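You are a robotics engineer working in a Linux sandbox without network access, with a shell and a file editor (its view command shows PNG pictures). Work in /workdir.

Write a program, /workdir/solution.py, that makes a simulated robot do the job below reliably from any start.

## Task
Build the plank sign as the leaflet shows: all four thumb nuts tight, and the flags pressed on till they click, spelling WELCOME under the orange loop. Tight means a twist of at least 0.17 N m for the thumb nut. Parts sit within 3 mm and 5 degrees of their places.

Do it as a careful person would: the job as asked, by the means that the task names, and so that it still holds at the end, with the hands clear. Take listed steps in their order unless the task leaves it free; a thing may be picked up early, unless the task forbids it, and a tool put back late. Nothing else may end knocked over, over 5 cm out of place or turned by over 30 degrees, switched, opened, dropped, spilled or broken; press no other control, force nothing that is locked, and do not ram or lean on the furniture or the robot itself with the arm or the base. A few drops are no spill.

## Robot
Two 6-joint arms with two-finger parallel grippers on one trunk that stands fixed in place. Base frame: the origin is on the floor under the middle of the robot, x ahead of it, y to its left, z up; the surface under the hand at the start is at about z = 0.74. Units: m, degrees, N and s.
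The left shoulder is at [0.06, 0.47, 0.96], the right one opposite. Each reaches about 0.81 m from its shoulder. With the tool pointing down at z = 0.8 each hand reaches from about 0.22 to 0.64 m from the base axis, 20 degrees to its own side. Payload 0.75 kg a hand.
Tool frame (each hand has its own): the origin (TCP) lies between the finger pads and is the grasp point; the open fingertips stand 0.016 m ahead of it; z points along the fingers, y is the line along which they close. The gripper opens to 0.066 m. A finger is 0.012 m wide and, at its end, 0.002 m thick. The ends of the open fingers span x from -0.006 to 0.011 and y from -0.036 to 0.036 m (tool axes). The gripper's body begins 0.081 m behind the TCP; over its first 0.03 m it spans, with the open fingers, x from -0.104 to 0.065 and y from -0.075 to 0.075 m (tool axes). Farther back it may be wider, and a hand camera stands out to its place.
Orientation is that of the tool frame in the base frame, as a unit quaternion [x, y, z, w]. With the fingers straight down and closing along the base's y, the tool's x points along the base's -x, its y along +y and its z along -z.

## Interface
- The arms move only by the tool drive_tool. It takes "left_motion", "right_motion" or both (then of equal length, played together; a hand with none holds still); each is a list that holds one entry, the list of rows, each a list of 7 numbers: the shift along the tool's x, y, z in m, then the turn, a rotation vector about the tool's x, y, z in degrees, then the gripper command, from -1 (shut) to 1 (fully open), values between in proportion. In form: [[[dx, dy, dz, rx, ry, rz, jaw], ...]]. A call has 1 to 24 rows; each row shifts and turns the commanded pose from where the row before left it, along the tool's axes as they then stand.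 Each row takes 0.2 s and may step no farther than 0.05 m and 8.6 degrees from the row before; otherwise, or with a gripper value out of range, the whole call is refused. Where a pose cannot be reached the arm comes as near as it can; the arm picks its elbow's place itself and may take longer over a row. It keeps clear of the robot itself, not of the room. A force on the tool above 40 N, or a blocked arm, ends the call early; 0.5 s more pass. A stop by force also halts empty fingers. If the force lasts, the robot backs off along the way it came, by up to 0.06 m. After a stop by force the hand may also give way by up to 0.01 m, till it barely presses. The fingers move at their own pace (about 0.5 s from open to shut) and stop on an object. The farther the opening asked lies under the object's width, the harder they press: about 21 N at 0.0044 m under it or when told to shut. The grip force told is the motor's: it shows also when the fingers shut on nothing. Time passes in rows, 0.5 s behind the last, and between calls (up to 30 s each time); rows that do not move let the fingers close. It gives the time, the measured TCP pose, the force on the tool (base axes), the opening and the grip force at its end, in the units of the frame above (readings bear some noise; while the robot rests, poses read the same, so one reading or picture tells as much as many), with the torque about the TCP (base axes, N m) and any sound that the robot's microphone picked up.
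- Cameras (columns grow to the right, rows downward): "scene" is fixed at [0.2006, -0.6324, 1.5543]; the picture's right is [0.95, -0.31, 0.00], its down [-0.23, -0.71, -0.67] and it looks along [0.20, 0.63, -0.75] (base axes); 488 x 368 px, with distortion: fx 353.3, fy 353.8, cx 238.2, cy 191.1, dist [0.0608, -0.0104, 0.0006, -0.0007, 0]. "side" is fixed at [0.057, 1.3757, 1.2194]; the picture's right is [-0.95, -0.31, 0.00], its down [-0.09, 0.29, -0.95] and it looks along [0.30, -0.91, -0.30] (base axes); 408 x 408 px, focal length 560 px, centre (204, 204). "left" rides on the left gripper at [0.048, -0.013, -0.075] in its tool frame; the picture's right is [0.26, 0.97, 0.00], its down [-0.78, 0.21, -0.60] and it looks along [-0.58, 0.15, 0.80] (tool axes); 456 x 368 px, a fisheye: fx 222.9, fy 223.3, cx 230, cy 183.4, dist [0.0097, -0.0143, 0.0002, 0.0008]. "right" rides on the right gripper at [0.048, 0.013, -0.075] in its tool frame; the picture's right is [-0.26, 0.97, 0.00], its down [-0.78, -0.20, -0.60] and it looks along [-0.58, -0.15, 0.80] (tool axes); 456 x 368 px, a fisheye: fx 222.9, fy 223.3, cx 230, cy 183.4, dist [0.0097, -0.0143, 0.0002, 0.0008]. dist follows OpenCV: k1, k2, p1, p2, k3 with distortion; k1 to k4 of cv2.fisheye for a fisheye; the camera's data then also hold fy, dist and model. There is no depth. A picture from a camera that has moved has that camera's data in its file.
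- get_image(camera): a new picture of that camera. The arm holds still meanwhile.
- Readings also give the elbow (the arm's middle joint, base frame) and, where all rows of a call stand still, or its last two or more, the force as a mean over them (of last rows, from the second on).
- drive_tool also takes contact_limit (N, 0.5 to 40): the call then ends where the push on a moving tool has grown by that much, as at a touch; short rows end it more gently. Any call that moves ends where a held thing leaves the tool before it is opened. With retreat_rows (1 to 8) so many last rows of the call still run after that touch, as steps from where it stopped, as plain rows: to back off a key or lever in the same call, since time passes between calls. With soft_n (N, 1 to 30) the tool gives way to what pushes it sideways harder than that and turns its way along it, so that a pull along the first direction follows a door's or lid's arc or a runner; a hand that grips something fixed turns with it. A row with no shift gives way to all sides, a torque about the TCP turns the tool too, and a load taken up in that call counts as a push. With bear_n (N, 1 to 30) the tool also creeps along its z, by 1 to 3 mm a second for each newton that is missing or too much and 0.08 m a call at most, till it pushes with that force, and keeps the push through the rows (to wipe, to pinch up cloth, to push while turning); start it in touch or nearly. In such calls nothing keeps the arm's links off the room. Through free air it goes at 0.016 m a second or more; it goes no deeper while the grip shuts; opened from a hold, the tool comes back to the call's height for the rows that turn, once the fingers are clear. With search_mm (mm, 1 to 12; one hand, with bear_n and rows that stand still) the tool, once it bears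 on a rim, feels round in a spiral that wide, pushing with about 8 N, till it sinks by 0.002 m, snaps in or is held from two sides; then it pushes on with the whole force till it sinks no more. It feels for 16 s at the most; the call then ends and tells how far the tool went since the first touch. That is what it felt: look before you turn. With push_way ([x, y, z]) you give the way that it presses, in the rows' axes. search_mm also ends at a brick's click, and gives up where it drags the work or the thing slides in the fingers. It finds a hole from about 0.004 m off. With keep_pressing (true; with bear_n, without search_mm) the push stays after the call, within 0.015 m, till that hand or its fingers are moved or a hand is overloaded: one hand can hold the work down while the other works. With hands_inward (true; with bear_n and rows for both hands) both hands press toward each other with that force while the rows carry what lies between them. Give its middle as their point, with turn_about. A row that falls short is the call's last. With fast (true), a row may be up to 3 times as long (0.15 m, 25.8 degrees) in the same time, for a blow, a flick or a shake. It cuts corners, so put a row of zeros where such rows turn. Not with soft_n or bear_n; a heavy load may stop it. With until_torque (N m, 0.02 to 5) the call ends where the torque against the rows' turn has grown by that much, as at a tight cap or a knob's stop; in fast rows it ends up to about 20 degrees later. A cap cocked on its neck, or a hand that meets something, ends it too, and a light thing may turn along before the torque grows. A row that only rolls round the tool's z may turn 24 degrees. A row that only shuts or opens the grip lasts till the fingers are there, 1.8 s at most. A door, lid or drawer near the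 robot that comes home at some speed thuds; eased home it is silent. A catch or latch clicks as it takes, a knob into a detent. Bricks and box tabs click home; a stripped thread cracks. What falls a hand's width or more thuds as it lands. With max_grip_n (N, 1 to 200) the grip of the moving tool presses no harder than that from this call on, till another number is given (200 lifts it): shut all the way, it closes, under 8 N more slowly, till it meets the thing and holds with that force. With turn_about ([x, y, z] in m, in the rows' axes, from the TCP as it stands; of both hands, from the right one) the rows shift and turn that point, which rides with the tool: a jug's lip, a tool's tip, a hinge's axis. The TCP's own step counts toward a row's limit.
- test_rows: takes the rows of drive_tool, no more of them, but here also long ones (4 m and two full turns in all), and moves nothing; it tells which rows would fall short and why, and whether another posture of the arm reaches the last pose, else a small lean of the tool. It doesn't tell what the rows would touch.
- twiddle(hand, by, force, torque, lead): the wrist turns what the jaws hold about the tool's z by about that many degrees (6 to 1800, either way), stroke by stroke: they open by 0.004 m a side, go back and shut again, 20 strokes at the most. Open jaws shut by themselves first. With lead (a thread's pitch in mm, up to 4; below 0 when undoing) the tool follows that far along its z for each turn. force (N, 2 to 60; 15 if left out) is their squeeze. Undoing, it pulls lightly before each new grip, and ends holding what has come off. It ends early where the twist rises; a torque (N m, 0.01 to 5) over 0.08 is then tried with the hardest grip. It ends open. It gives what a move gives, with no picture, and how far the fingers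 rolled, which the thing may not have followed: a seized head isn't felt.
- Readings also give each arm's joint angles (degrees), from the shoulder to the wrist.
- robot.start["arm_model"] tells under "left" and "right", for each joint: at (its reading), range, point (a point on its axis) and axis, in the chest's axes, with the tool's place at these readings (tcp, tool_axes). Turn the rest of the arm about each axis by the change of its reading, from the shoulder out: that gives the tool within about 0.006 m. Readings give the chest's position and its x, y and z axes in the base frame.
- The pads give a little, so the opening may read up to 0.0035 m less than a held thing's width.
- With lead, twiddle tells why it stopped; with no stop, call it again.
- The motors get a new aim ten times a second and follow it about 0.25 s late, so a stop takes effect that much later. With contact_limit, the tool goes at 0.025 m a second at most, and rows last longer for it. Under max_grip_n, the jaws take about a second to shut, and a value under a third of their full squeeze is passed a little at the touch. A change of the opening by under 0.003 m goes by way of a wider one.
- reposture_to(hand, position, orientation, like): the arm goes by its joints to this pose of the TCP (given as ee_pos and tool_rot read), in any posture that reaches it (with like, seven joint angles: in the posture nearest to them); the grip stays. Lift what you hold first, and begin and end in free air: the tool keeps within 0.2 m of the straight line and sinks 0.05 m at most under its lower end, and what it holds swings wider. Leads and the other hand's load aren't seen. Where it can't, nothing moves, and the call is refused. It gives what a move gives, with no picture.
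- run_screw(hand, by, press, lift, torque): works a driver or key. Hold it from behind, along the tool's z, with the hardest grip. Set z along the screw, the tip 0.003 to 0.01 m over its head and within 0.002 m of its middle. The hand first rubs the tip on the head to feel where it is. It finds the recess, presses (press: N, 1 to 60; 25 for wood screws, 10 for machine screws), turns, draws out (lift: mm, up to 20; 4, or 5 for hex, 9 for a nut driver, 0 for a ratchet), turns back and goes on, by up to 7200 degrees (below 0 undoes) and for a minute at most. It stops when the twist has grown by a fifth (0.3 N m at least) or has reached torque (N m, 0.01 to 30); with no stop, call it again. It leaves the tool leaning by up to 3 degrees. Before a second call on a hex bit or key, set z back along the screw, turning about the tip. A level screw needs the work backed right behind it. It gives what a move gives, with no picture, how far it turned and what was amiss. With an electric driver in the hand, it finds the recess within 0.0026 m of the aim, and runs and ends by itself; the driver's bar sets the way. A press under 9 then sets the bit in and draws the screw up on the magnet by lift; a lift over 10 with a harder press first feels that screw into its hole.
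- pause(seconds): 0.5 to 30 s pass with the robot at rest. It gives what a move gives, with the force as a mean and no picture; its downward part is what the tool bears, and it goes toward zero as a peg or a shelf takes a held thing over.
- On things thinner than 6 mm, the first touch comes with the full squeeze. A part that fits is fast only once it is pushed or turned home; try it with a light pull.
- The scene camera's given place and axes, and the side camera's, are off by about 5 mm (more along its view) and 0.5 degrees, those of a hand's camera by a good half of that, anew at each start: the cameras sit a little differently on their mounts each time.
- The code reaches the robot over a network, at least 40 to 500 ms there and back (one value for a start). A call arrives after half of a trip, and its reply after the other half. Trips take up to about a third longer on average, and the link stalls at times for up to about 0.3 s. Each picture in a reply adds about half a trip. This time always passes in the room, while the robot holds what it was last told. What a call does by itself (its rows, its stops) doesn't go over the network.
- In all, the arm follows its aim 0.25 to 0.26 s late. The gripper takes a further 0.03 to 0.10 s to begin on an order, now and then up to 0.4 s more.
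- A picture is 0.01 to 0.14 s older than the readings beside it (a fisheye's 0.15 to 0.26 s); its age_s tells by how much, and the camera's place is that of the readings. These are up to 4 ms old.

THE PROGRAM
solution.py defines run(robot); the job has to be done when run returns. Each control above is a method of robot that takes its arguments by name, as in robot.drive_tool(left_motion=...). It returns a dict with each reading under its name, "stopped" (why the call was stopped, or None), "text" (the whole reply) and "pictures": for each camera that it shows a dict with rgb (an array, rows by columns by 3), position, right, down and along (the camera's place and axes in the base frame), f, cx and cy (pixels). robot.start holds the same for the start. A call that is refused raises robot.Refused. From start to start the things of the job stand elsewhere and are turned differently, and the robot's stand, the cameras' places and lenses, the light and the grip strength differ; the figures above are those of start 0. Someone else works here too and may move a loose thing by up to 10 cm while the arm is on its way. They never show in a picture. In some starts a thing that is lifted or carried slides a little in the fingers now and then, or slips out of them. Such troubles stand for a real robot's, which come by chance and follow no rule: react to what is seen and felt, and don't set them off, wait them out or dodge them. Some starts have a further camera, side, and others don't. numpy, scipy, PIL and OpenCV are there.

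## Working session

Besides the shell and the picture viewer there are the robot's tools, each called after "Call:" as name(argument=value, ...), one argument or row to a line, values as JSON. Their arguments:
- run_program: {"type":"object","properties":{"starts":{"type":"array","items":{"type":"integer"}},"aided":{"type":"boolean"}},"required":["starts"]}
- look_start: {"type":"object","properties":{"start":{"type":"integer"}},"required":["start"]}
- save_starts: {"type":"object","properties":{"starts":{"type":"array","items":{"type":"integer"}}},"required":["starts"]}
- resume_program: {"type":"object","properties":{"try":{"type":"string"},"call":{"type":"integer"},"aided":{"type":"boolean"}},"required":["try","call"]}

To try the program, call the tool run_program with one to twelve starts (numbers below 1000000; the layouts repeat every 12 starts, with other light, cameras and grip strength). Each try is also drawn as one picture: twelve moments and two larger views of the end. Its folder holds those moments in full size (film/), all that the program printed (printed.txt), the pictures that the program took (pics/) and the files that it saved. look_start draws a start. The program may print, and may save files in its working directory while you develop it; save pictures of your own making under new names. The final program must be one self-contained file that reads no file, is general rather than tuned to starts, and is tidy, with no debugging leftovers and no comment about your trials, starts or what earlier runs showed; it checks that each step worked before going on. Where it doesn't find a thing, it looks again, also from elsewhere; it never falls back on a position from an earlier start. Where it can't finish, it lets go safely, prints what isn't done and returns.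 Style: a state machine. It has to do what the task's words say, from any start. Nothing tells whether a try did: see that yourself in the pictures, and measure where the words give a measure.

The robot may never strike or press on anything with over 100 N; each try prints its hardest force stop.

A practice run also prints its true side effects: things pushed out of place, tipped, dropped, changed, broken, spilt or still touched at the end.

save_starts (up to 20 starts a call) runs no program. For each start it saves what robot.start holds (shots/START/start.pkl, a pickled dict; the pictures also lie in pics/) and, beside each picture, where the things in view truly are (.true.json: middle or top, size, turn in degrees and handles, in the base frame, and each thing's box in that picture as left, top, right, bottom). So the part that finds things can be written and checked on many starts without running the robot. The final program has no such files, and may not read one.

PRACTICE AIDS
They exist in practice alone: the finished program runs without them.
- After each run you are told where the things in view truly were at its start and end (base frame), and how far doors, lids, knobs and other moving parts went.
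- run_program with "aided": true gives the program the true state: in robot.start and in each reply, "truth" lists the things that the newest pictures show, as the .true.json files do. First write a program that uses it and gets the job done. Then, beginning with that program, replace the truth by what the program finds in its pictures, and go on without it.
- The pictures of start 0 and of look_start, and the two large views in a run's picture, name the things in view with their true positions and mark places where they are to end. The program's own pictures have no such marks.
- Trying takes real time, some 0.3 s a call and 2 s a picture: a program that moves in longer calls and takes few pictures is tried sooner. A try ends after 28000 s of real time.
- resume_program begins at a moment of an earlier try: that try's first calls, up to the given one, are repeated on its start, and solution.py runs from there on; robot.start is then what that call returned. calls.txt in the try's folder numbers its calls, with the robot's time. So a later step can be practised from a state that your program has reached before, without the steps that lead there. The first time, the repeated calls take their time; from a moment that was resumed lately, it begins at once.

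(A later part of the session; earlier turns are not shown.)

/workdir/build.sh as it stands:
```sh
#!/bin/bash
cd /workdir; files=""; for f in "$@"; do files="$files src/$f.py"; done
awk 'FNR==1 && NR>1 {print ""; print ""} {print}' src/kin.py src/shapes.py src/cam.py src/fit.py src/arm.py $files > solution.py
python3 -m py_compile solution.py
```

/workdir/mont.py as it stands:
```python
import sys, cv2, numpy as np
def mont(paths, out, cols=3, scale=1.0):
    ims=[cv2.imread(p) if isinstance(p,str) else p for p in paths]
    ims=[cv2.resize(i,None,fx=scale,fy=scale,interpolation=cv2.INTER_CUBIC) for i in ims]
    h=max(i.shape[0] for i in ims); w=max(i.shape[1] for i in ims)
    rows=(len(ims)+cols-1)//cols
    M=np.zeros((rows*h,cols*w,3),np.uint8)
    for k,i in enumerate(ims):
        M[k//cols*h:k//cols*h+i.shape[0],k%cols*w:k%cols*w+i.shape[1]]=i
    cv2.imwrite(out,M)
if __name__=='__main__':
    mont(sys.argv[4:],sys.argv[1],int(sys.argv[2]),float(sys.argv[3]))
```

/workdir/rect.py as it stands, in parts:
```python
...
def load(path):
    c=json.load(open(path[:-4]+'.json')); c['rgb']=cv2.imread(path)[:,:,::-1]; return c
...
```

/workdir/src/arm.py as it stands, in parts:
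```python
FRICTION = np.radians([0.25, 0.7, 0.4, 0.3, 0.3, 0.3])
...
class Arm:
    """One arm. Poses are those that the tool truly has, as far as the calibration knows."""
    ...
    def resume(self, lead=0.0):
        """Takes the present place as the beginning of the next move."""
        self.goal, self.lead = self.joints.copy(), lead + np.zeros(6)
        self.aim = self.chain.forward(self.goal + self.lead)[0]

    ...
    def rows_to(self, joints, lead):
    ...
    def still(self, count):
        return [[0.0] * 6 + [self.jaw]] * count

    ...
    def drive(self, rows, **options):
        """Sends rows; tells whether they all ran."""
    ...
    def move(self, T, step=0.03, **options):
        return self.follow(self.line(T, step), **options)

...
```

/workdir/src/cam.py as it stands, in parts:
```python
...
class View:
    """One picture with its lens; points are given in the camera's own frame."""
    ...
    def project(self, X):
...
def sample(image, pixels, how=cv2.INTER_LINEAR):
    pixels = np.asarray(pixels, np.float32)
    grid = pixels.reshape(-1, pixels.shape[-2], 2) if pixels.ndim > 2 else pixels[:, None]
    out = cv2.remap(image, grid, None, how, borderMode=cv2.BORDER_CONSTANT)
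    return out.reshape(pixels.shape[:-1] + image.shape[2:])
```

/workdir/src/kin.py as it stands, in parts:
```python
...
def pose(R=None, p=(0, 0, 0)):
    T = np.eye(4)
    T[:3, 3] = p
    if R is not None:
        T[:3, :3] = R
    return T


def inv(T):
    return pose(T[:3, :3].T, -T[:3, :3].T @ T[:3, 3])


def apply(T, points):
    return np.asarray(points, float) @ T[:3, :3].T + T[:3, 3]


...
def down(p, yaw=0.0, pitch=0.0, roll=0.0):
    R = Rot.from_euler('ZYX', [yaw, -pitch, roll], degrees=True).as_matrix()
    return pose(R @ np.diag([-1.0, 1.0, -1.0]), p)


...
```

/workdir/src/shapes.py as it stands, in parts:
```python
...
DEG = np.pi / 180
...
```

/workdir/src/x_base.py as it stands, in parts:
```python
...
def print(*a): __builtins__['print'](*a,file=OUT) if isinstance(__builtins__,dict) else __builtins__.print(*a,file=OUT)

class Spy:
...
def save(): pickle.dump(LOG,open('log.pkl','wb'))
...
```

Call:
run_program(
  starts=[0,6],
  aided=true,
)

```text
start 0: the program ran to its end; ended at 180 s after 141 calls; force stops 0; side effects: we mid is still touched; picture: runs/010_start0/film.png
truly, at the start (base frame, m): sign backing board middle [0.471, 0.174, 0.758], turned -89.0 degrees; purple plank middle [0.447, 0.467, 0.76], turned 0.0 degrees; black plank middle [0.455, 0.535, 0.764], turned 0.0 degrees; green plank middle [0.447, 0.399, 0.76], turned 0.0 degrees; end strap middle [0.372, 0.597, 0.758], turned -90.0 degrees; end strap middle [0.532, 0.597, 0.758], turned -90.0 degrees; thumb nut middle [0.384, -0.134, 0.75], turned -50.0 degrees; thumb nut middle [0.418, -0.025, 0.746], turned -91.0 degrees; thumb nut middle [0.402, -0.219, 0.75], turned -142.0 degrees; thumb nut middle [0.318, -0.167, 0.75], turned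 -176.0 degrees; orange letter flag middle [0.339, 0.089, 0.746], turned 107.0 degrees; cream letter flag middle [0.626, 0.09, 0.746], turned -93.0 degrees; purple letter flag middle [0.423, -0.368, 0.746], turned -102.0 degrees; green letter flag middle [0.537, -0.315, 0.746], turned 79.0 degrees; yellow letter flag middle [0.288, -0.353, 0.746], turned -90.0 degrees; pink letter flag middle [0.487, -0.101, 0.75], turned 134.0 degrees
truly, at the end (base frame, m): sign backing board middle [0.46, 0.186, 0.758], turned -86.0 degrees; purple plank middle [0.481, 0.189, 0.758], turned -86.0 degrees; black plank middle [0.305, 0.447, 0.969], turned 0.0 degrees; green plank middle [0.447, 0.399, 0.76], turned 0.0 degrees; end strap middle [0.372, 0.597, 0.758], turned -90.0 degrees; end strap middle [0.532, 0.597, 0.758], turned -90.0 degrees; thumb nut middle [0.384, -0.134, 0.75], turned -50.0 degrees; thumb nut middle [0.418, -0.025, 0.746], turned -91.0 degrees; thumb nut middle [0.402, -0.219, 0.75], turned -142.0 degrees; thumb nut middle [0.318, -0.167, 0.75], turned -176.0 degrees; orange letter flag middle [0.339, 0.089, 0.746], turned 107.0 degrees; cream letter flag middle [0.626, 0.09, 0.746], turned -93.0 degrees; purple letter flag middle [0.423, -0.368, 0.746], turned -102.0 degrees; green letter flag middle [0.537, -0.315, 0.746], turned 79.0 degrees; yellow letter flag middle [0.288, -0.353, 0.746], turned -90.0 degrees; pink letter flag middle [0.487, -0.101, 0.75], turned 134.0 degrees

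start 6: the program crashed; ended at 83 s after 60 calls; force stops 0; side effects: we top is still touched; picture: runs/010_start6/film.png
truly, at the start (base frame, m): sign backing board middle [0.498, 0.11, 0.758], turned -91.0 degrees; purple plank middle [0.449, 0.406, 0.76], turned -5.0 degrees; black plank middle [0.463, 0.474, 0.764], turned -5.0 degrees; green plank middle [0.443, 0.339, 0.76], turned -5.0 degrees; end strap middle [0.384, 0.542, 0.758], turned -95.0 degrees; end strap middle [0.544, 0.529, 0.758], turned -95.0 degrees; thumb nut middle [0.386, -0.062, 0.746], turned 180.0 degrees; thumb nut middle [0.267, -0.364, 0.746], turned -16.0 degrees; thumb nut middle [0.348, 0.097, 0.746], turned 151.0 degrees; thumb nut middle [0.308, -0.053, 0.746], turned -70.0 degrees; orange letter flag middle [0.456, -0.26, 0.75], turned -63.0 degrees; cream letter flag middle [0.353, -0.153, 0.75], turned -86.0 degrees; purple letter flag middle [0.5, -0.188, 0.75], turned 145.0 degrees; green letter flag middle [0.387, -0.247, 0.75], turned 26.0 degrees; yellow letter flag middle [0.638, -0.089, 0.746], turned -44.0 degrees; pink letter flag middle [0.425, -0.397, 0.746], turned -29.0 degrees
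truly, at the end (base frame, m): sign backing board middle [0.498, 0.11, 0.758], turned -91.0 degrees; purple plank middle [0.449, 0.407, 0.81], turned -5.0 degrees; black plank middle [0.463, 0.474, 0.764], turned -5.0 degrees; green plank middle [0.443, 0.339, 0.76], turned -5.0 degrees; end strap middle [0.384, 0.542, 0.758], turned -95.0 degrees; end strap middle [0.544, 0.529, 0.758], turned -95.0 degrees; thumb nut middle [0.386, -0.062, 0.746], turned 180.0 degrees; thumb nut middle [0.267, -0.364, 0.746], turned -16.0 degrees; thumb nut middle [0.348, 0.097, 0.746], turned 151.0 degrees; thumb nut middle [0.308, -0.053, 0.746], turned -70.0 degrees; orange letter flag middle [0.456, -0.26, 0.75], turned -63.0 degrees; cream letter flag middle [0.353, -0.153, 0.75], turned -86.0 degrees; purple letter flag middle [0.5, -0.188, 0.75], turned 145.0 degrees; green letter flag middle [0.387, -0.247, 0.75], turned 26.0 degrees; yellow letter flag middle [0.638, -0.089, 0.746], turned -44.0 degrees; pink letter flag middle [0.425, -0.397, 0.746], turned -29.0 degrees
Traceback (most recent call last):
  File "solution.py", line 784, in run
    L.move(want(.045)); look(L,[B,P],things,(14,8,4,3))
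    ~~~~~~^^^^^^^^^^^^
  File "solution.py", line 640, in move
    return self.follow(self.line(T, step), **options)
                       ~~~~~~~~~^^^^^^^^^
  File "solution.py", line 597, in line
    raise Trouble(f'the {self.side} hand does not reach {T[:3, 3].round(3)}')
<run_path>.Trouble: the left hand does not reach [0.52 0.11 0.82]
```

```bash
cd /workdir && for d in $(ls -d runs/* | tail -2); do echo $d; cut -c1-200 $d/out.txt; done
```

```text
runs/010_start0
left mount [ 0.63 -0.47  1.18] [ 0.01  0.63 -0.7  -0.06 -0.63  2.97] [-5.32  1.29  1.67 -1.37  0.12 -0.61]
right mount [-0.82  0.29 -0.86] [ 0.13  0.25  0.16 -0.46 -0.    2.12] [ 2.46 -0.08  3.42  0.22  0.26 -0.34]
[('sign b', 0.97), ('purple', 0.97), ('black ', 0.92), ('green ', 0.98), ('end st', 0.97), ('end st', 0.94), ('thumb ', 0.94), ('thumb ', 0.95), ('thumb ', 0.92), ('thumb ', 0.97), ('orange', 0.98), (
cal s 5.268863916397095
pick purple plank 1.0 [-1.76  0.22 18.39 -0.35  0.03 -0.07] [0.71 0.04 0.14 0.24 0.11 0.03]
pick purple plank 1.0 [-0.53  0.42  9.42 -0.1   0.11  0.28] [0.72 0.04 0.12 0.24 0.1  0.03]
at grasp [ 0.11 -0.26 -0.05 -0.06  0.1   0.28] [ 0.  -0.3  3.4]
width 0.0398 21.3 [-0.39 -0.14 -0.36 -0.17  0.21  0.39]
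in hand 0.97 [-0.76  0.22 -0.21  0.55 -0.14  0.29] [0.78 0.04 0.19 0.65 0.1  0.03]
0 1.0 1.0 err [ 0.31 -3.28  0.3  -0.66  0.43  0.52] inhand [-0.7   0.11 -0.29  0.1  -0.21  0.29]
1 0.98 0.99 err [ 1.85 -1.56  1.1   0.18 -0.09 -0.24] inhand [-0.6   0.13 -0.21  0.   -0.14  0.3 ]
2 0.98 1.0 err [-0.48  0.58  0.4   0.08  0.39  0.37] inhand [-0.71  0.12 -0.2   0.01 -0.1   0.29]
3 1.0 1.0 err [ 0.26  1.09 -0.51 -0.1  -0.26 -0.26] inhand [-0.9   0.1  -0.3   0.15 -0.04  0.26]
4 1.0 0.99 err [-2.38 -2.98  0.78 -0.31  0.33  0.02] inhand [-0.74  0.13 -0.14 -0.07 -0.08  0.28]
5 1.0 0.99 err [ 2.33  3.24  0.81  0.11 -0.46  0.1 ] inhand [-0.73  0.13 -0.31  0.22 -0.09  0.27]
6 1.0 0.98 err [-1.09 -2.97  0.8  -0.07  0.08 -0.01] inhand [-0.8   0.1  -0.16 -0.22 -0.06  0.27]
7 1.0 0.99 err [ 2.1   1.63 -0.28  0.03 -0.15 -0.39] inhand [-0.81  0.13 -0.27  0.12 -0.07  0.27]
8 1.0 0.99 err [-2.4   1.4  -0.89  0.36  0.19  0.16] inhand [-1.01  0.15 -0.28  0.49 -0.05  0.27]
9 0.98 1.0 err [-0.31 -0.43 -1.17 -0.31  0.09  0.2 ] inhand [-0.98  0.1  -0.29  0.08 -0.02  0.25]
10 1.0 1.0 err [ 0.58  0.75  0.32  0.08 -0.16 -0.34] inhand [-0.92  0.11 -0.29  0.16 -0.04  0.26]
11 0.98 0.99 err [-0.02 -1.41  0.21 -0.25  0.19  0.21] inhand [-0.67  0.13 -0.25  0.09 -0.07  0.27]
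12 1.0 1.0 err [-0.59  0.77 -1.52  0.17 -0.24 -0.25] inhand [-1.    0.12 -0.4   0.53 -0.02  0.24]
13 1.0 0.99 err [ 1.47 -0.03  1.71 -0.06  0.24  0.46] inhand [-0.62  0.12 -0.24  0.02 -0.06  0.26]
down 0 [ 1.69 -0.99 -3.09 -0.25 -0.4   0.16] [-7.2  5.3  1.4] rel [ 1.6  -0.33 21.83 -0.35 -0.15  0.57]
down 1 [ 1.29 -0.69 -5.06 -0.5  -0.64  0.16] [ 6.2 -4.   2.5] rel [ 1.49  0.08 19.69 -1.02 -0.29  0.49]
down 2 [ 0.06 -0.79 -8.31 -0.08 -0.24 -0.33] [-7.7  5.4  2.6] rel [ 0.28  0.28 16.71 -0.31 -0.08 -0.01]
down 3 [-0.24 -0.69 -9.02 -0.   -0.16 -0.33] [-3.   1.8  3.9] rel [ 0.33  0.15 15.84 -0.25 -0.09 -0.02]
low [ -0.38  -0.36 -21.88  -0.     0.    -0.16] [ 1.5 -1.5  4.1]
placed 1.0 [ 0.07  0.03 -0.2  -0.01 -0.01 -0.16]
pick black plank 0.96 [-1.62  0.77 16.58 -0.24  0.28  0.02] [0.1  0.03 0.11 0.21 0.06 0.03]
pick black plank 0.96 [ 0.31 -0.6   9.08 -0.03 -0.04 -0.01] [0.08 0.03 0.1  0.2  0.05 0.03]
at grasp [ 0.28 -1.03  0.2  -0.06 -0.11  0.19] [-1.6  0.3  1.7]
width 0.0398 21.6 [-0.82 -1.93  0.08 -0.17  0.12  0.19]
in hand 0.97 [-1.    0.22 -0.21  0.32 -0.45  0.17] [0.07 0.03 0.1  0.29 0.05 0.03]
0 0.92 0.89 err [ -0.96 -12.21  -0.82  -0.59   0.49   0.88] inhand [-0.78  0.15 -0.62  0.42 -0.93  0.15]
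1 0.92 0.9 err [ 0.74  2.86  1.85 -0.01  0.26 -0.09] inhand [-0.74  0.14 -0.68  0.49 -0.56  0.15]
2 0.96 0.9 err [ 0.4   1.89  0.54 -0.22 -0.11  0.16] inhand [-0.75  0.15 -0.69  0.56 -0.55  0.16]
3 0.97 0.89 err [ 0.5   0.02  0.41 -0.07 -0.01  0.21] inhand [-0.74  0.16 -0.69  0.5  -0.59  0.15]
4 1.0 0.88 err [-0.4  -0.49  0.16  0.03 -0.05 -0.19] inhand [-0.73  0.17 -0.7   0.73 -0.58  0.14]
5 1.0 0.9 err [-0.68 -0.86 -0.17 -0.15  0.31  0.  ] inhand [-0.73  0.16 -0.68  0.59 -0.58  0.14]
6 0.92 0.91 err [ 0.61 -3.52 -1.81  0.1  -0.41  0.3 ] inhand [-0.74  0.16 -0.65  0.61 -0.6   0.16]
7 0.91 0.91 err [-0.6   4.66 -1.1   0.24  0.31 -0.39] inhand [-0.78  0.15 -0.64  0.52 -0.31  0.13]
8 0.97 0.89 err [ 0.11 -0.06  0.24 -0.21 -0.08 -0.06] inhand [-0.77  0.16 -0.65  0.58 -0.41  0.12]
down 0 [-0.03 -0.81 -1.9   0.08 -0.24 -0.33] [-4.8  3.5  4.3] rel [ 0.33 -0.36 13.07  0.06 -0.04 -0.29]
down 1 [ 0.56 -0.71 -3.61  0.16 -0.32 -0.49] [-0.8 -1.3  3.9] rel [ 1.02 -0.51 11.19  0.06 -0.19 -0.46]
down 2 [ 0.35 -0.51 -5.32  0.16 -0.32 -0.49] [-1.8  1.7  4.8] rel [ 0.87 -0.63  9.47  0.15 -0.31 -0.48]
down 3 [ 0.55 -0.61 -5.51  0.07 -0.4  -0.49] [-3.6  1.5  6.4] rel [ 1.01 -0.68  9.3   0.13 -0.15 -0.48]
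NOT IN
runs/010_start6
left mount [-2.13  1.28 -0.48] [-0.68  0.05  0.18  2.79  1.22  1.67] [ 7.42  3.88  2.74 -0.11  0.66 -0.39]
right mount [ 2.22  4.77 -0.15] [-0.7  -0.02 -0.34  2.03  1.68 -0.94] [ 2.77 -2.06  0.17 -2.24  0.04 -0.62]
[('sign b', 0.95), ('purple', 0.96), ('black ', 0.91), ('green ', 0.96), ('end st', 0.96), ('end st', 0.93), ('thumb ', 0.94), ('thumb ', 0.91), ('thumb ', 0.92), ('thumb ', 0.95), ('orange', 0.99), (
cal s 5.472081661224365
pick purple plank 1.0 [ 0.19 -1.68 18.63 -0.38 -0.14  0.02] [0.7  0.07 0.14 0.24 0.12 0.03]
pick purple plank 1.0 [-0.98  0.49  9.4   0.1   0.13  0.34] [0.71 0.07 0.12 0.24 0.11 0.03]
at grasp [-1.13  0.1   0.08 -0.14  0.18  0.28] [ 2.2 -1.  -6.3]
width 0.0398 21.7 [ 0.05  1.37  1.06 -0.03  0.18  0.72]
in hand 0.99 [-0.41  0.31  0.08  0.39  0.24  0.44] [0.75 0.05 0.16 0.61 0.1  0.03]
```

```bash
cd /workdir && ls runs/010_start0/*.jpg | wc -l; python3 - <<'EOF'
import glob,sys
from mont import mont
f=sorted(glob.glob('runs/010_start0/*.jpg'))
mont([f[i] for i in (2,4,19,23,26,-1)],'v/a.png',3,.7)
EOF
```

```text
42
```

View /workdir/v/a.png

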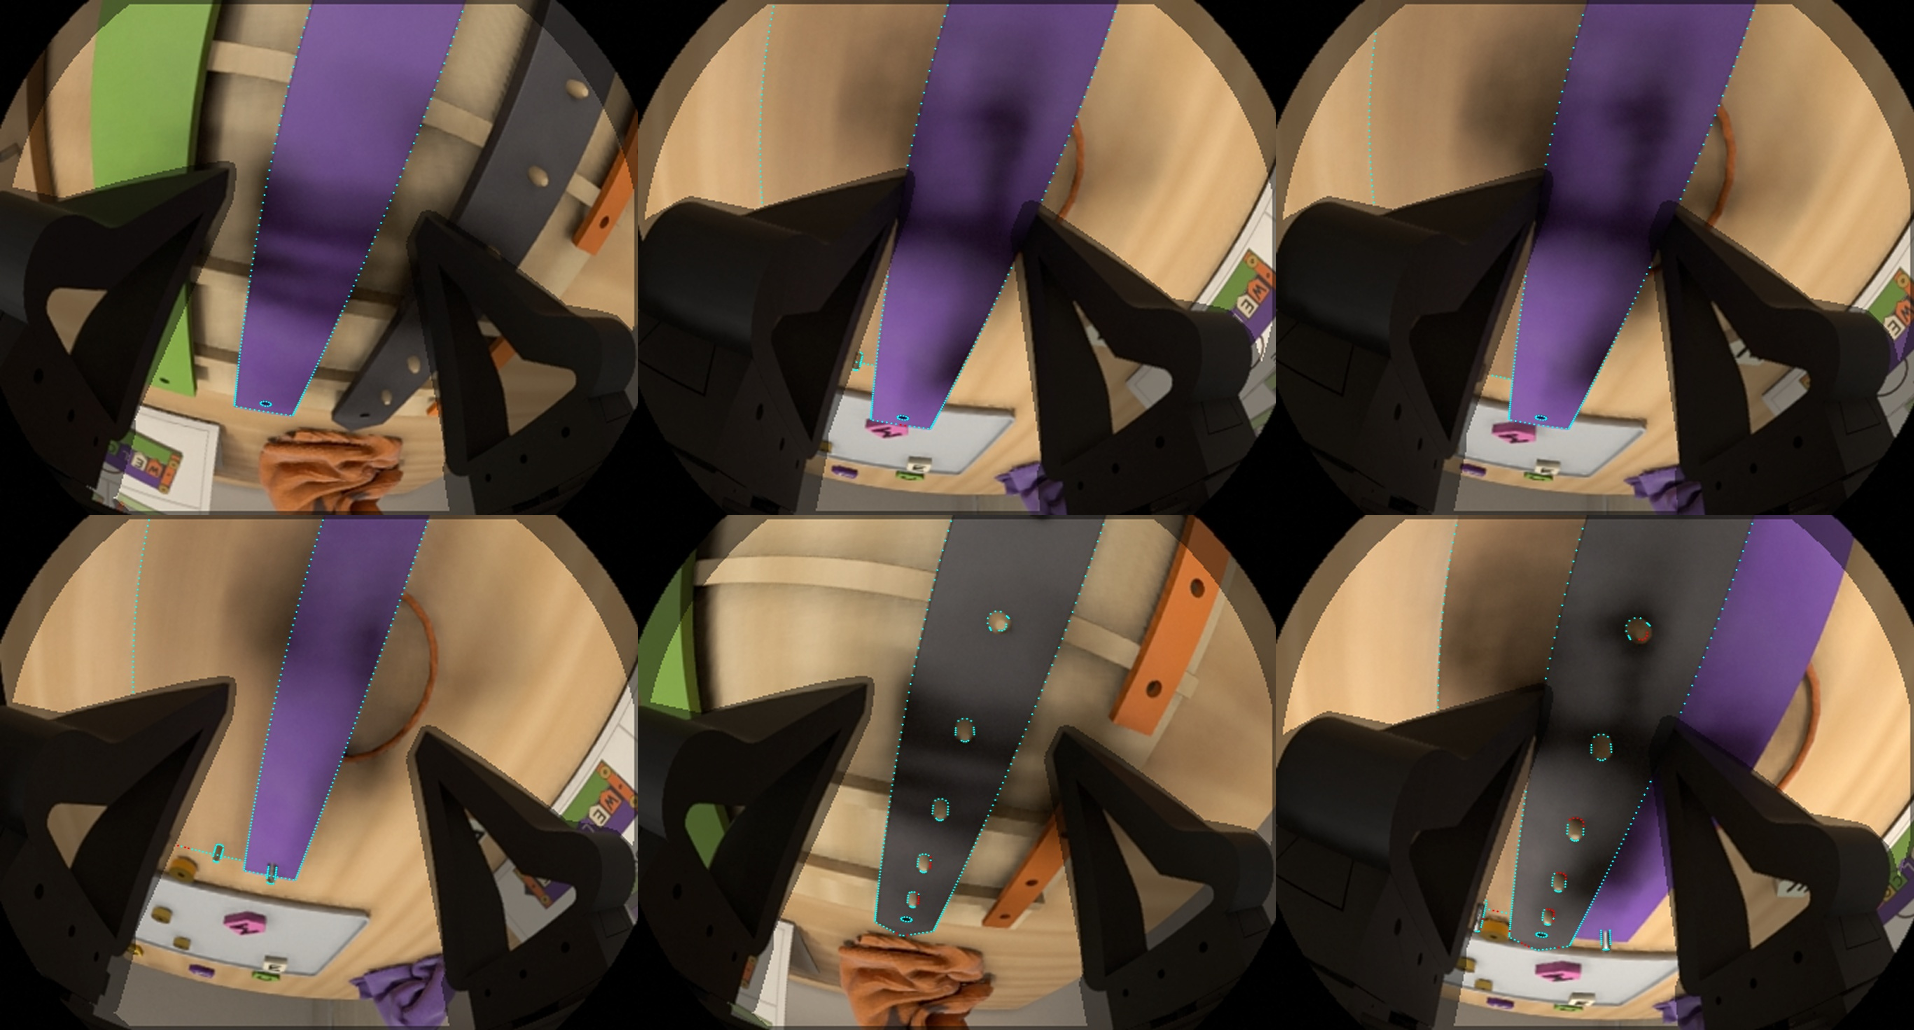

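```bash
cd /workdir && cat > src/x4.py <<'EOF'
def run(robot):
    robot=Spy(robot); L=Arm(robot,'left'); rng=np.random.default_rng(1)
    T=down([.36,.10,.83],-60); L.move(T); L.resume(); q0=L.joints.copy(); c=np.zeros(6); way=np.ones(6); out=[]
    for i in range(160):
        way=np.where(np.abs(c)>FRICTION*1.0+.45*DEG,-np.sign(c),way)
        c=c+way*FRICTION*rng.uniform(.1,.5,6)*(1 if i<80 else 2.5)
        rows=L.rows_to(q0+c,np.zeros(6)); L.drive(rows+L.still(1)); out.append(np.r_[c,L.joints-q0]/DEG)
    np.save('steps.npy',np.array(out))
EOF
./build.sh x_base x4
```

```text
(no output)
```

Call:
run_program(
  starts=[0,4,7],
)

```text
start 0: the program ran to its end; ended at 186 s after 161 calls; force stops 0; side effects: none; picture: runs/011_start0/film.png
truly, at the start (base frame, m): sign backing board middle [0.471, 0.174, 0.758], turned -89.0 degrees; purple plank middle [0.447, 0.467, 0.76], turned 0.0 degrees; black plank middle [0.455, 0.535, 0.764], turned 0.0 degrees; green plank middle [0.447, 0.399, 0.76], turned 0.0 degrees; end strap middle [0.372, 0.597, 0.758], turned -90.0 degrees; end strap middle [0.532, 0.597, 0.758], turned -90.0 degrees; thumb nut middle [0.384, -0.134, 0.75], turned -50.0 degrees; thumb nut middle [0.418, -0.025, 0.746], turned -91.0 degrees; thumb nut middle [0.402, -0.219, 0.75], turned -142.0 degrees; thumb nut middle [0.318, -0.167, 0.75], turned -176.0 degrees; orange letter flag middle [0.339, 0.089, 0.746], turned 107.0 degrees; cream letter flag middle [0.626, 0.09, 0.746], turned -93.0 degrees; purple letter flag middle [0.423, -0.368, 0.746], turned -102.0 degrees; green letter flag middle [0.537, -0.315, 0.746], turned 79.0 degrees; yellow letter flag middle [0.288, -0.353, 0.746], turned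 -90.0 degrees; pink letter flag middle [0.487, -0.101, 0.75], turned 134.0 degrees
truly, at the end (base frame, m): sign backing board middle [0.471, 0.174, 0.758], turned -89.0 degrees; purple plank middle [0.447, 0.467, 0.76], turned 0.0 degrees; black plank middle [0.455, 0.535, 0.764], turned 0.0 degrees; green plank middle [0.447, 0.399, 0.76], turned 0.0 degrees; end strap middle [0.372, 0.597, 0.758], turned -90.0 degrees; end strap middle [0.532, 0.597, 0.758], turned -90.0 degrees; thumb nut middle [0.384, -0.134, 0.75], turned -50.0 degrees; thumb nut middle [0.418, -0.025, 0.746], turned -91.0 degrees; thumb nut middle [0.402, -0.219, 0.75], turned -142.0 degrees; thumb nut middle [0.318, -0.167, 0.75], turned -176.0 degrees; orange letter flag middle [0.339, 0.089, 0.746], turned 107.0 degrees; cream letter flag middle [0.626, 0.09, 0.746], turned -93.0 degrees; purple letter flag middle [0.423, -0.368, 0.746], turned -102.0 degrees; green letter flag middle [0.537, -0.315, 0.746], turned 79.0 degrees; yellow letter flag middle [0.288, -0.353, 0.746], turned -90.0 degrees; pink letter flag middle [0.487, -0.101, 0.75], turned 134.0 degrees

start 4: the program ran to its end; ended at 166 s after 161 calls; force stops 0; side effects: none; picture: runs/011_start4/film.png
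truly, at the start (base frame, m): sign backing board middle [0.545, 0.061, 0.758], turned -101.0 degrees; purple plank middle [0.497, 0.353, 0.76], turned 2.0 degrees; black plank middle [0.499, 0.566, 0.751], turned -166.0 degrees; green plank middle [0.499, 0.285, 0.76], turned 2.0 degrees; end strap middle [0.419, 0.481, 0.758], turned -88.0 degrees; end strap middle [0.579, 0.485, 0.758], turned -88.0 degrees; thumb nut middle [0.352, -0.419, 0.746], turned 176.0 degrees; thumb nut middle [0.635, -0.209, 0.75], turned -5.0 degrees; thumb nut middle [0.326, -0.361, 0.746], turned 51.0 degrees; thumb nut middle [0.368, -0.003, 0.746], turned 154.0 degrees; orange letter flag middle [0.58, -0.26, 0.75], turned -98.0 degrees; cream letter flag middle [0.467, -0.233, 0.75], turned -151.0 degrees; purple letter flag middle [0.617, -0.329, 0.75], turned 151.0 degrees; green letter flag middle [0.324, -0.093, 0.746], turned 130.0 degrees; yellow letter flag middle [0.378, -0.251, 0.75], turned 126.0 degrees; pink letter flag middle [0.49, -0.338, 0.75], turned -52.0 degrees
truly, at the end (base frame, m): sign backing board middle [0.545, 0.061, 0.758], turned -101.0 degrees; purple plank middle [0.497, 0.353, 0.76], turned 2.0 degrees; black plank middle [0.499, 0.566, 0.751], turned -166.0 degrees; green plank middle [0.499, 0.285, 0.76], turned 2.0 degrees; end strap middle [0.419, 0.481, 0.758], turned -88.0 degrees; end strap middle [0.579, 0.485, 0.758], turned -88.0 degrees; thumb nut middle [0.352, -0.419, 0.746], turned 176.0 degrees; thumb nut middle [0.635, -0.209, 0.75], turned -5.0 degrees; thumb nut middle [0.326, -0.361, 0.746], turned 51.0 degrees; thumb nut middle [0.368, -0.003, 0.746], turned 154.0 degrees; orange letter flag middle [0.58, -0.26, 0.75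], turned -98.0 degrees; cream letter flag middle [0.467, -0.233, 0.75], turned -151.0 degrees; purple letter flag middle [0.617, -0.329, 0.75], turned 151.0 degrees; green letter flag middle [0.324, -0.093, 0.746], turned 130.0 degrees; yellow letter flag middle [0.378, -0.251, 0.75], turned 126.0 degrees; pink letter flag middle [0.49, -0.338, 0.75], turned -52.0 degrees

start 7: the program ran to its end; ended at 159 s after 161 calls; force stops 0; side effects: none; picture: runs/011_start7/film.png
truly, at the start (base frame, m): sign backing board middle [0.495, 0.194, 0.758], turned -179.0 degrees; purple plank middle [0.43, 0.409, 0.76], turned 2.0 degrees; black plank middle [0.436, 0.478, 0.764], turned 2.0 degrees; green plank middle [0.432, 0.341, 0.76], turned 2.0 degrees; end strap middle [0.351, 0.537, 0.758], turned -88.0 degrees; end strap middle [0.511, 0.542, 0.758], turned -88.0 degrees; thumb nut middle [0.634, -0.086, 0.746], turned 24.0 degrees; thumb nut middle [0.382, -0.057, 0.746], turned -37.0 degrees; thumb nut middle [0.603, -0.038, 0.746], turned 153.0 degrees; thumb nut middle [0.412, -0.348, 0.746], turned 179.0 degrees; orange letter flag middle [0.483, 0.063, 0.746], turned 158.0 degrees; cream letter flag middle [0.285, -0.009, 0.746], turned 164.0 degrees; purple letter flag middle [0.457, -0.035, 0.746], turned -74.0 degrees; green letter flag middle [0.364, 0.064, 0.746], turned 172.0 degrees; yellow letter flag middle [0.27, -0.351, 0.746], turned -24.0 degrees; pink letter flag middle [0.378, -0.418, 0.746], turned -129.0 degrees
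truly, at the end (base frame, m): sign backing board middle [0.495, 0.194, 0.758], turned -179.0 degrees; purple plank middle [0.43, 0.409, 0.76], turned 2.0 degrees; black plank middle [0.436, 0.478, 0.764], turned 2.0 degrees; green plank middle [0.432, 0.341, 0.76], turned 2.0 degrees; end strap middle [0.351, 0.537, 0.758], turned -88.0 degrees; end strap middle [0.511, 0.542, 0.758], turned -88.0 degrees; thumb nut middle [0.634, -0.086, 0.746], turned 24.0 degrees; thumb nut middle [0.382, -0.057, 0.746], turned -37.0 degrees; thumb nut middle [0.603, -0.038, 0.746], turned 153.0 degrees; thumb nut middle [0.412, -0.348, 0.746], turned 179.0 degrees; orange letter flag middle [0.483, 0.063, 0.746], turned 158.0 degrees; cream letter flag middle [0.285, -0.009, 0.746], turned 164.0 degrees; purple letter flag middle [0.457, -0.035, 0.746], turned -74.0 degrees; green letter flag middle [0.364, 0.064, 0.746], turned 172.0 degrees; yellow letter flag middle [0.27, -0.351, 0.746], turned -24.0 degrees; pink letter flag middle [0.378, -0.418, 0.746], turned -129.0 degrees
```

```bash
cd /workdir && python3 - <<'EOF'
import numpy as np,glob,cv2
im=np.full((3*330,6*320,3),255,np.uint8)
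for r,d in enumerate(sorted(glob.glob('runs/*'))[-3:]):
    a=np.load(d+'/steps.npy')
    for j in range(6):
        c=a[:,j]; q=a[:,6+j]; s=140/np.abs(c).max()
        p=np.c_[j*320+160+c*s,r*330+165-(q-q.mean())*s].astype(np.int32)
        cv2.polylines(im,[p[80:]],False,(180,180,255),1); cv2.polylines(im,[p[:80]],False,(160,0,0),1)
        for x in p[:80]: cv2.circle(im,tuple(x),2,(160,0,0),-1)
        cv2.putText(im,f'j{j} +-{np.abs(c).max():.2f}',(j*320+5,r*330+20),0,.5,(0,0,0))
cv2.imwrite('v/a.png',im)
EOF
```

```text
(no output)
```

View /workdir/v/a.png

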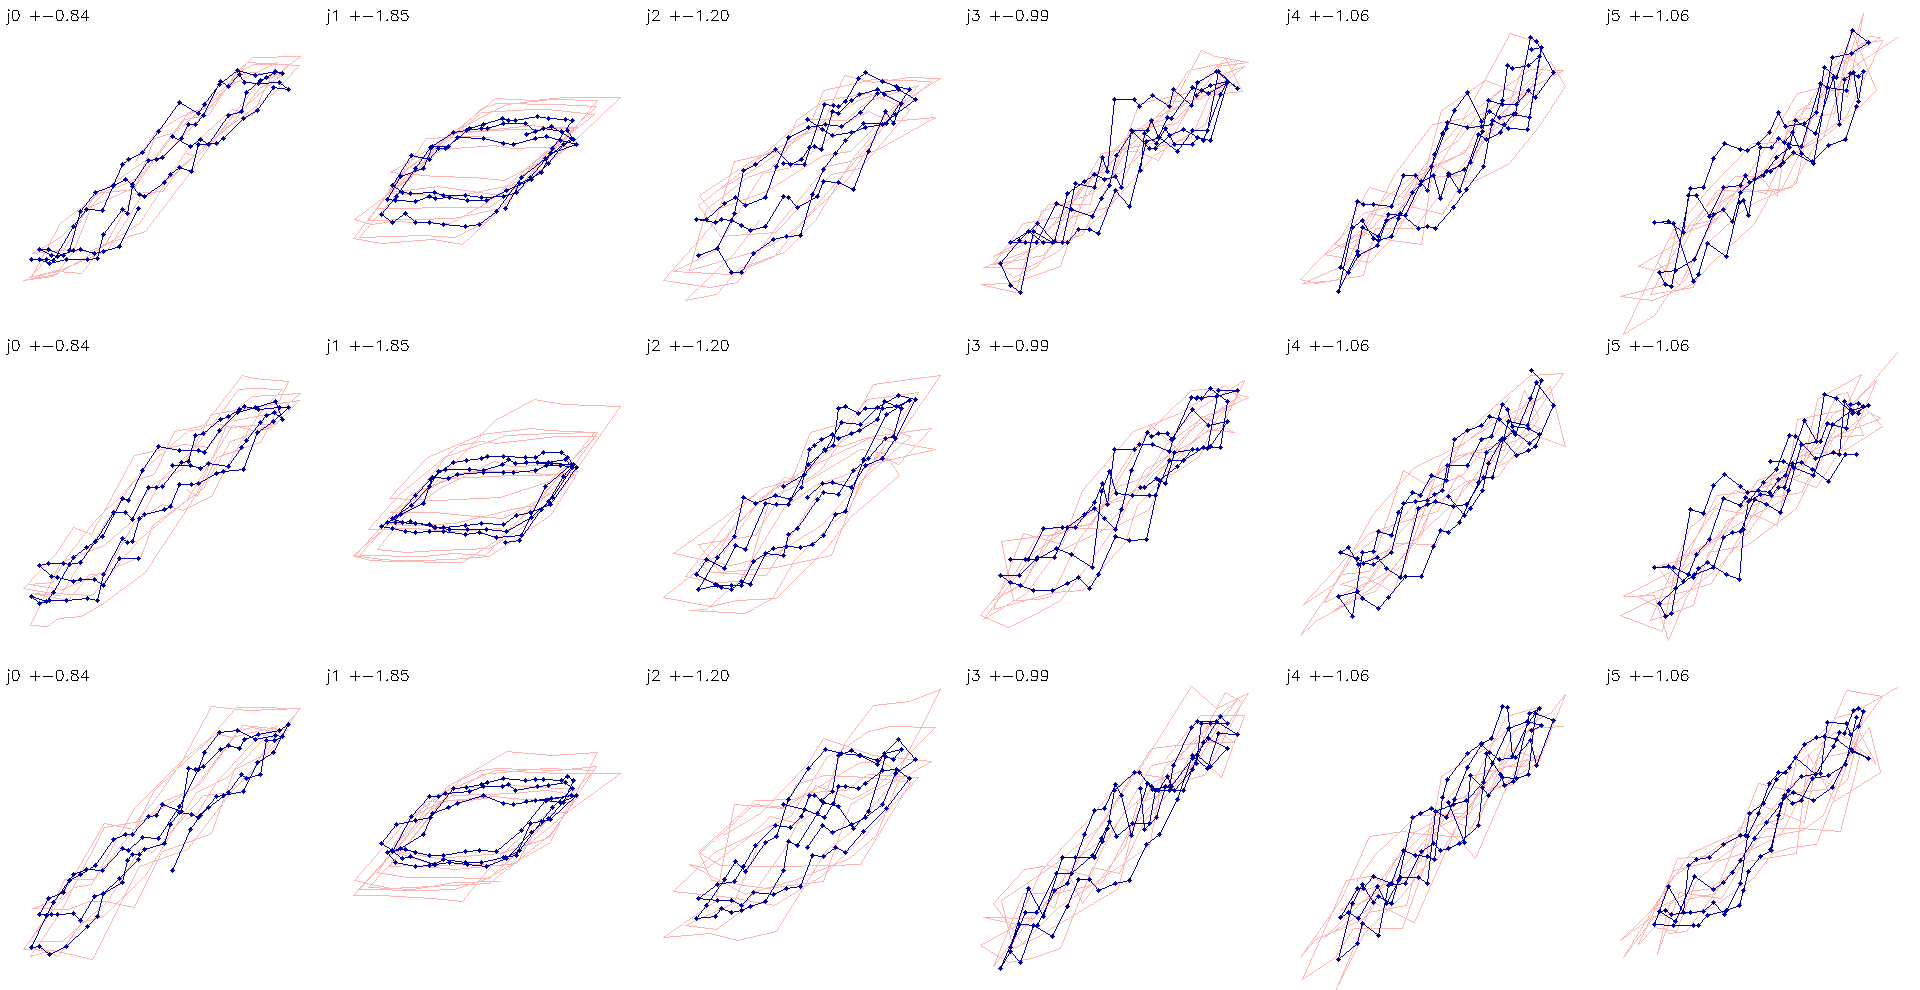

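```bash
cd /workdir && python3 - <<'EOF'
from dev import *
ims=[]
for st in range(32):
    S=pickle.load(open(f'shots/{st}/start.pkl','rb'))
    for c in ('side','scene'):
        if c not in S['pictures']: continue
        v=View(S['pictures'][c])
        for h in ('left','right'):
            T=pose(Rot.from_quat(S[h+'_tool_rot']).as_matrix(),S[h+'_ee_pos']); F=inv(v.T)@T
            eye=inv(F)[:3,3]; u=v.project(apply(F,[[0,0,-.16],[0,0,.02]]))
            if (u>15).all() and (u<np.array(v.rgb.shape[1::-1])-15).all() and abs(eye[1])>2.0*np.hypot(eye[0],eye[2]):
                g=np.stack(np.meshgrid(np.arange(-.15,.15,.0007),np.arange(-.22,.03,.0007)),-1); P=np.stack([g[...,0],0*g[...,0],g[...,1]],-1)
                im=np.ascontiguousarray(((sample(v.rgb,v.project(apply(F,P)),cv2.INTER_CUBIC)[...,::-1].clip(0,255)/255)**.45*255).astype(np.uint8))
                px=lambda x,z:(int((x+.15)/.0007),int((z+.22)/.0007))
                cv2.rectangle(im,px(-.104,-.111),px(.065,-.081),(0,0,255)); cv2.circle(im,px(0,0),3,(0,255,0)); cv2.circle(im,px(.048,-.075),3,(0,255,255))
                ims.append((np.linalg.norm(eye),im))
ims.sort(key=lambda a:a[0]); print(len(ims),[round(i[0],2) for i in ims[:8]]); mont([i[1] for i in ims[:8]],'v/a.png',4,1)
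EOF
```

```text
28 [np.float64(0.96), np.float64(0.97), np.float64(0.98), np.float64(0.98), np.float64(1.0), np.float64(1.02), np.float64(1.03), np.float64(1.04)]
```

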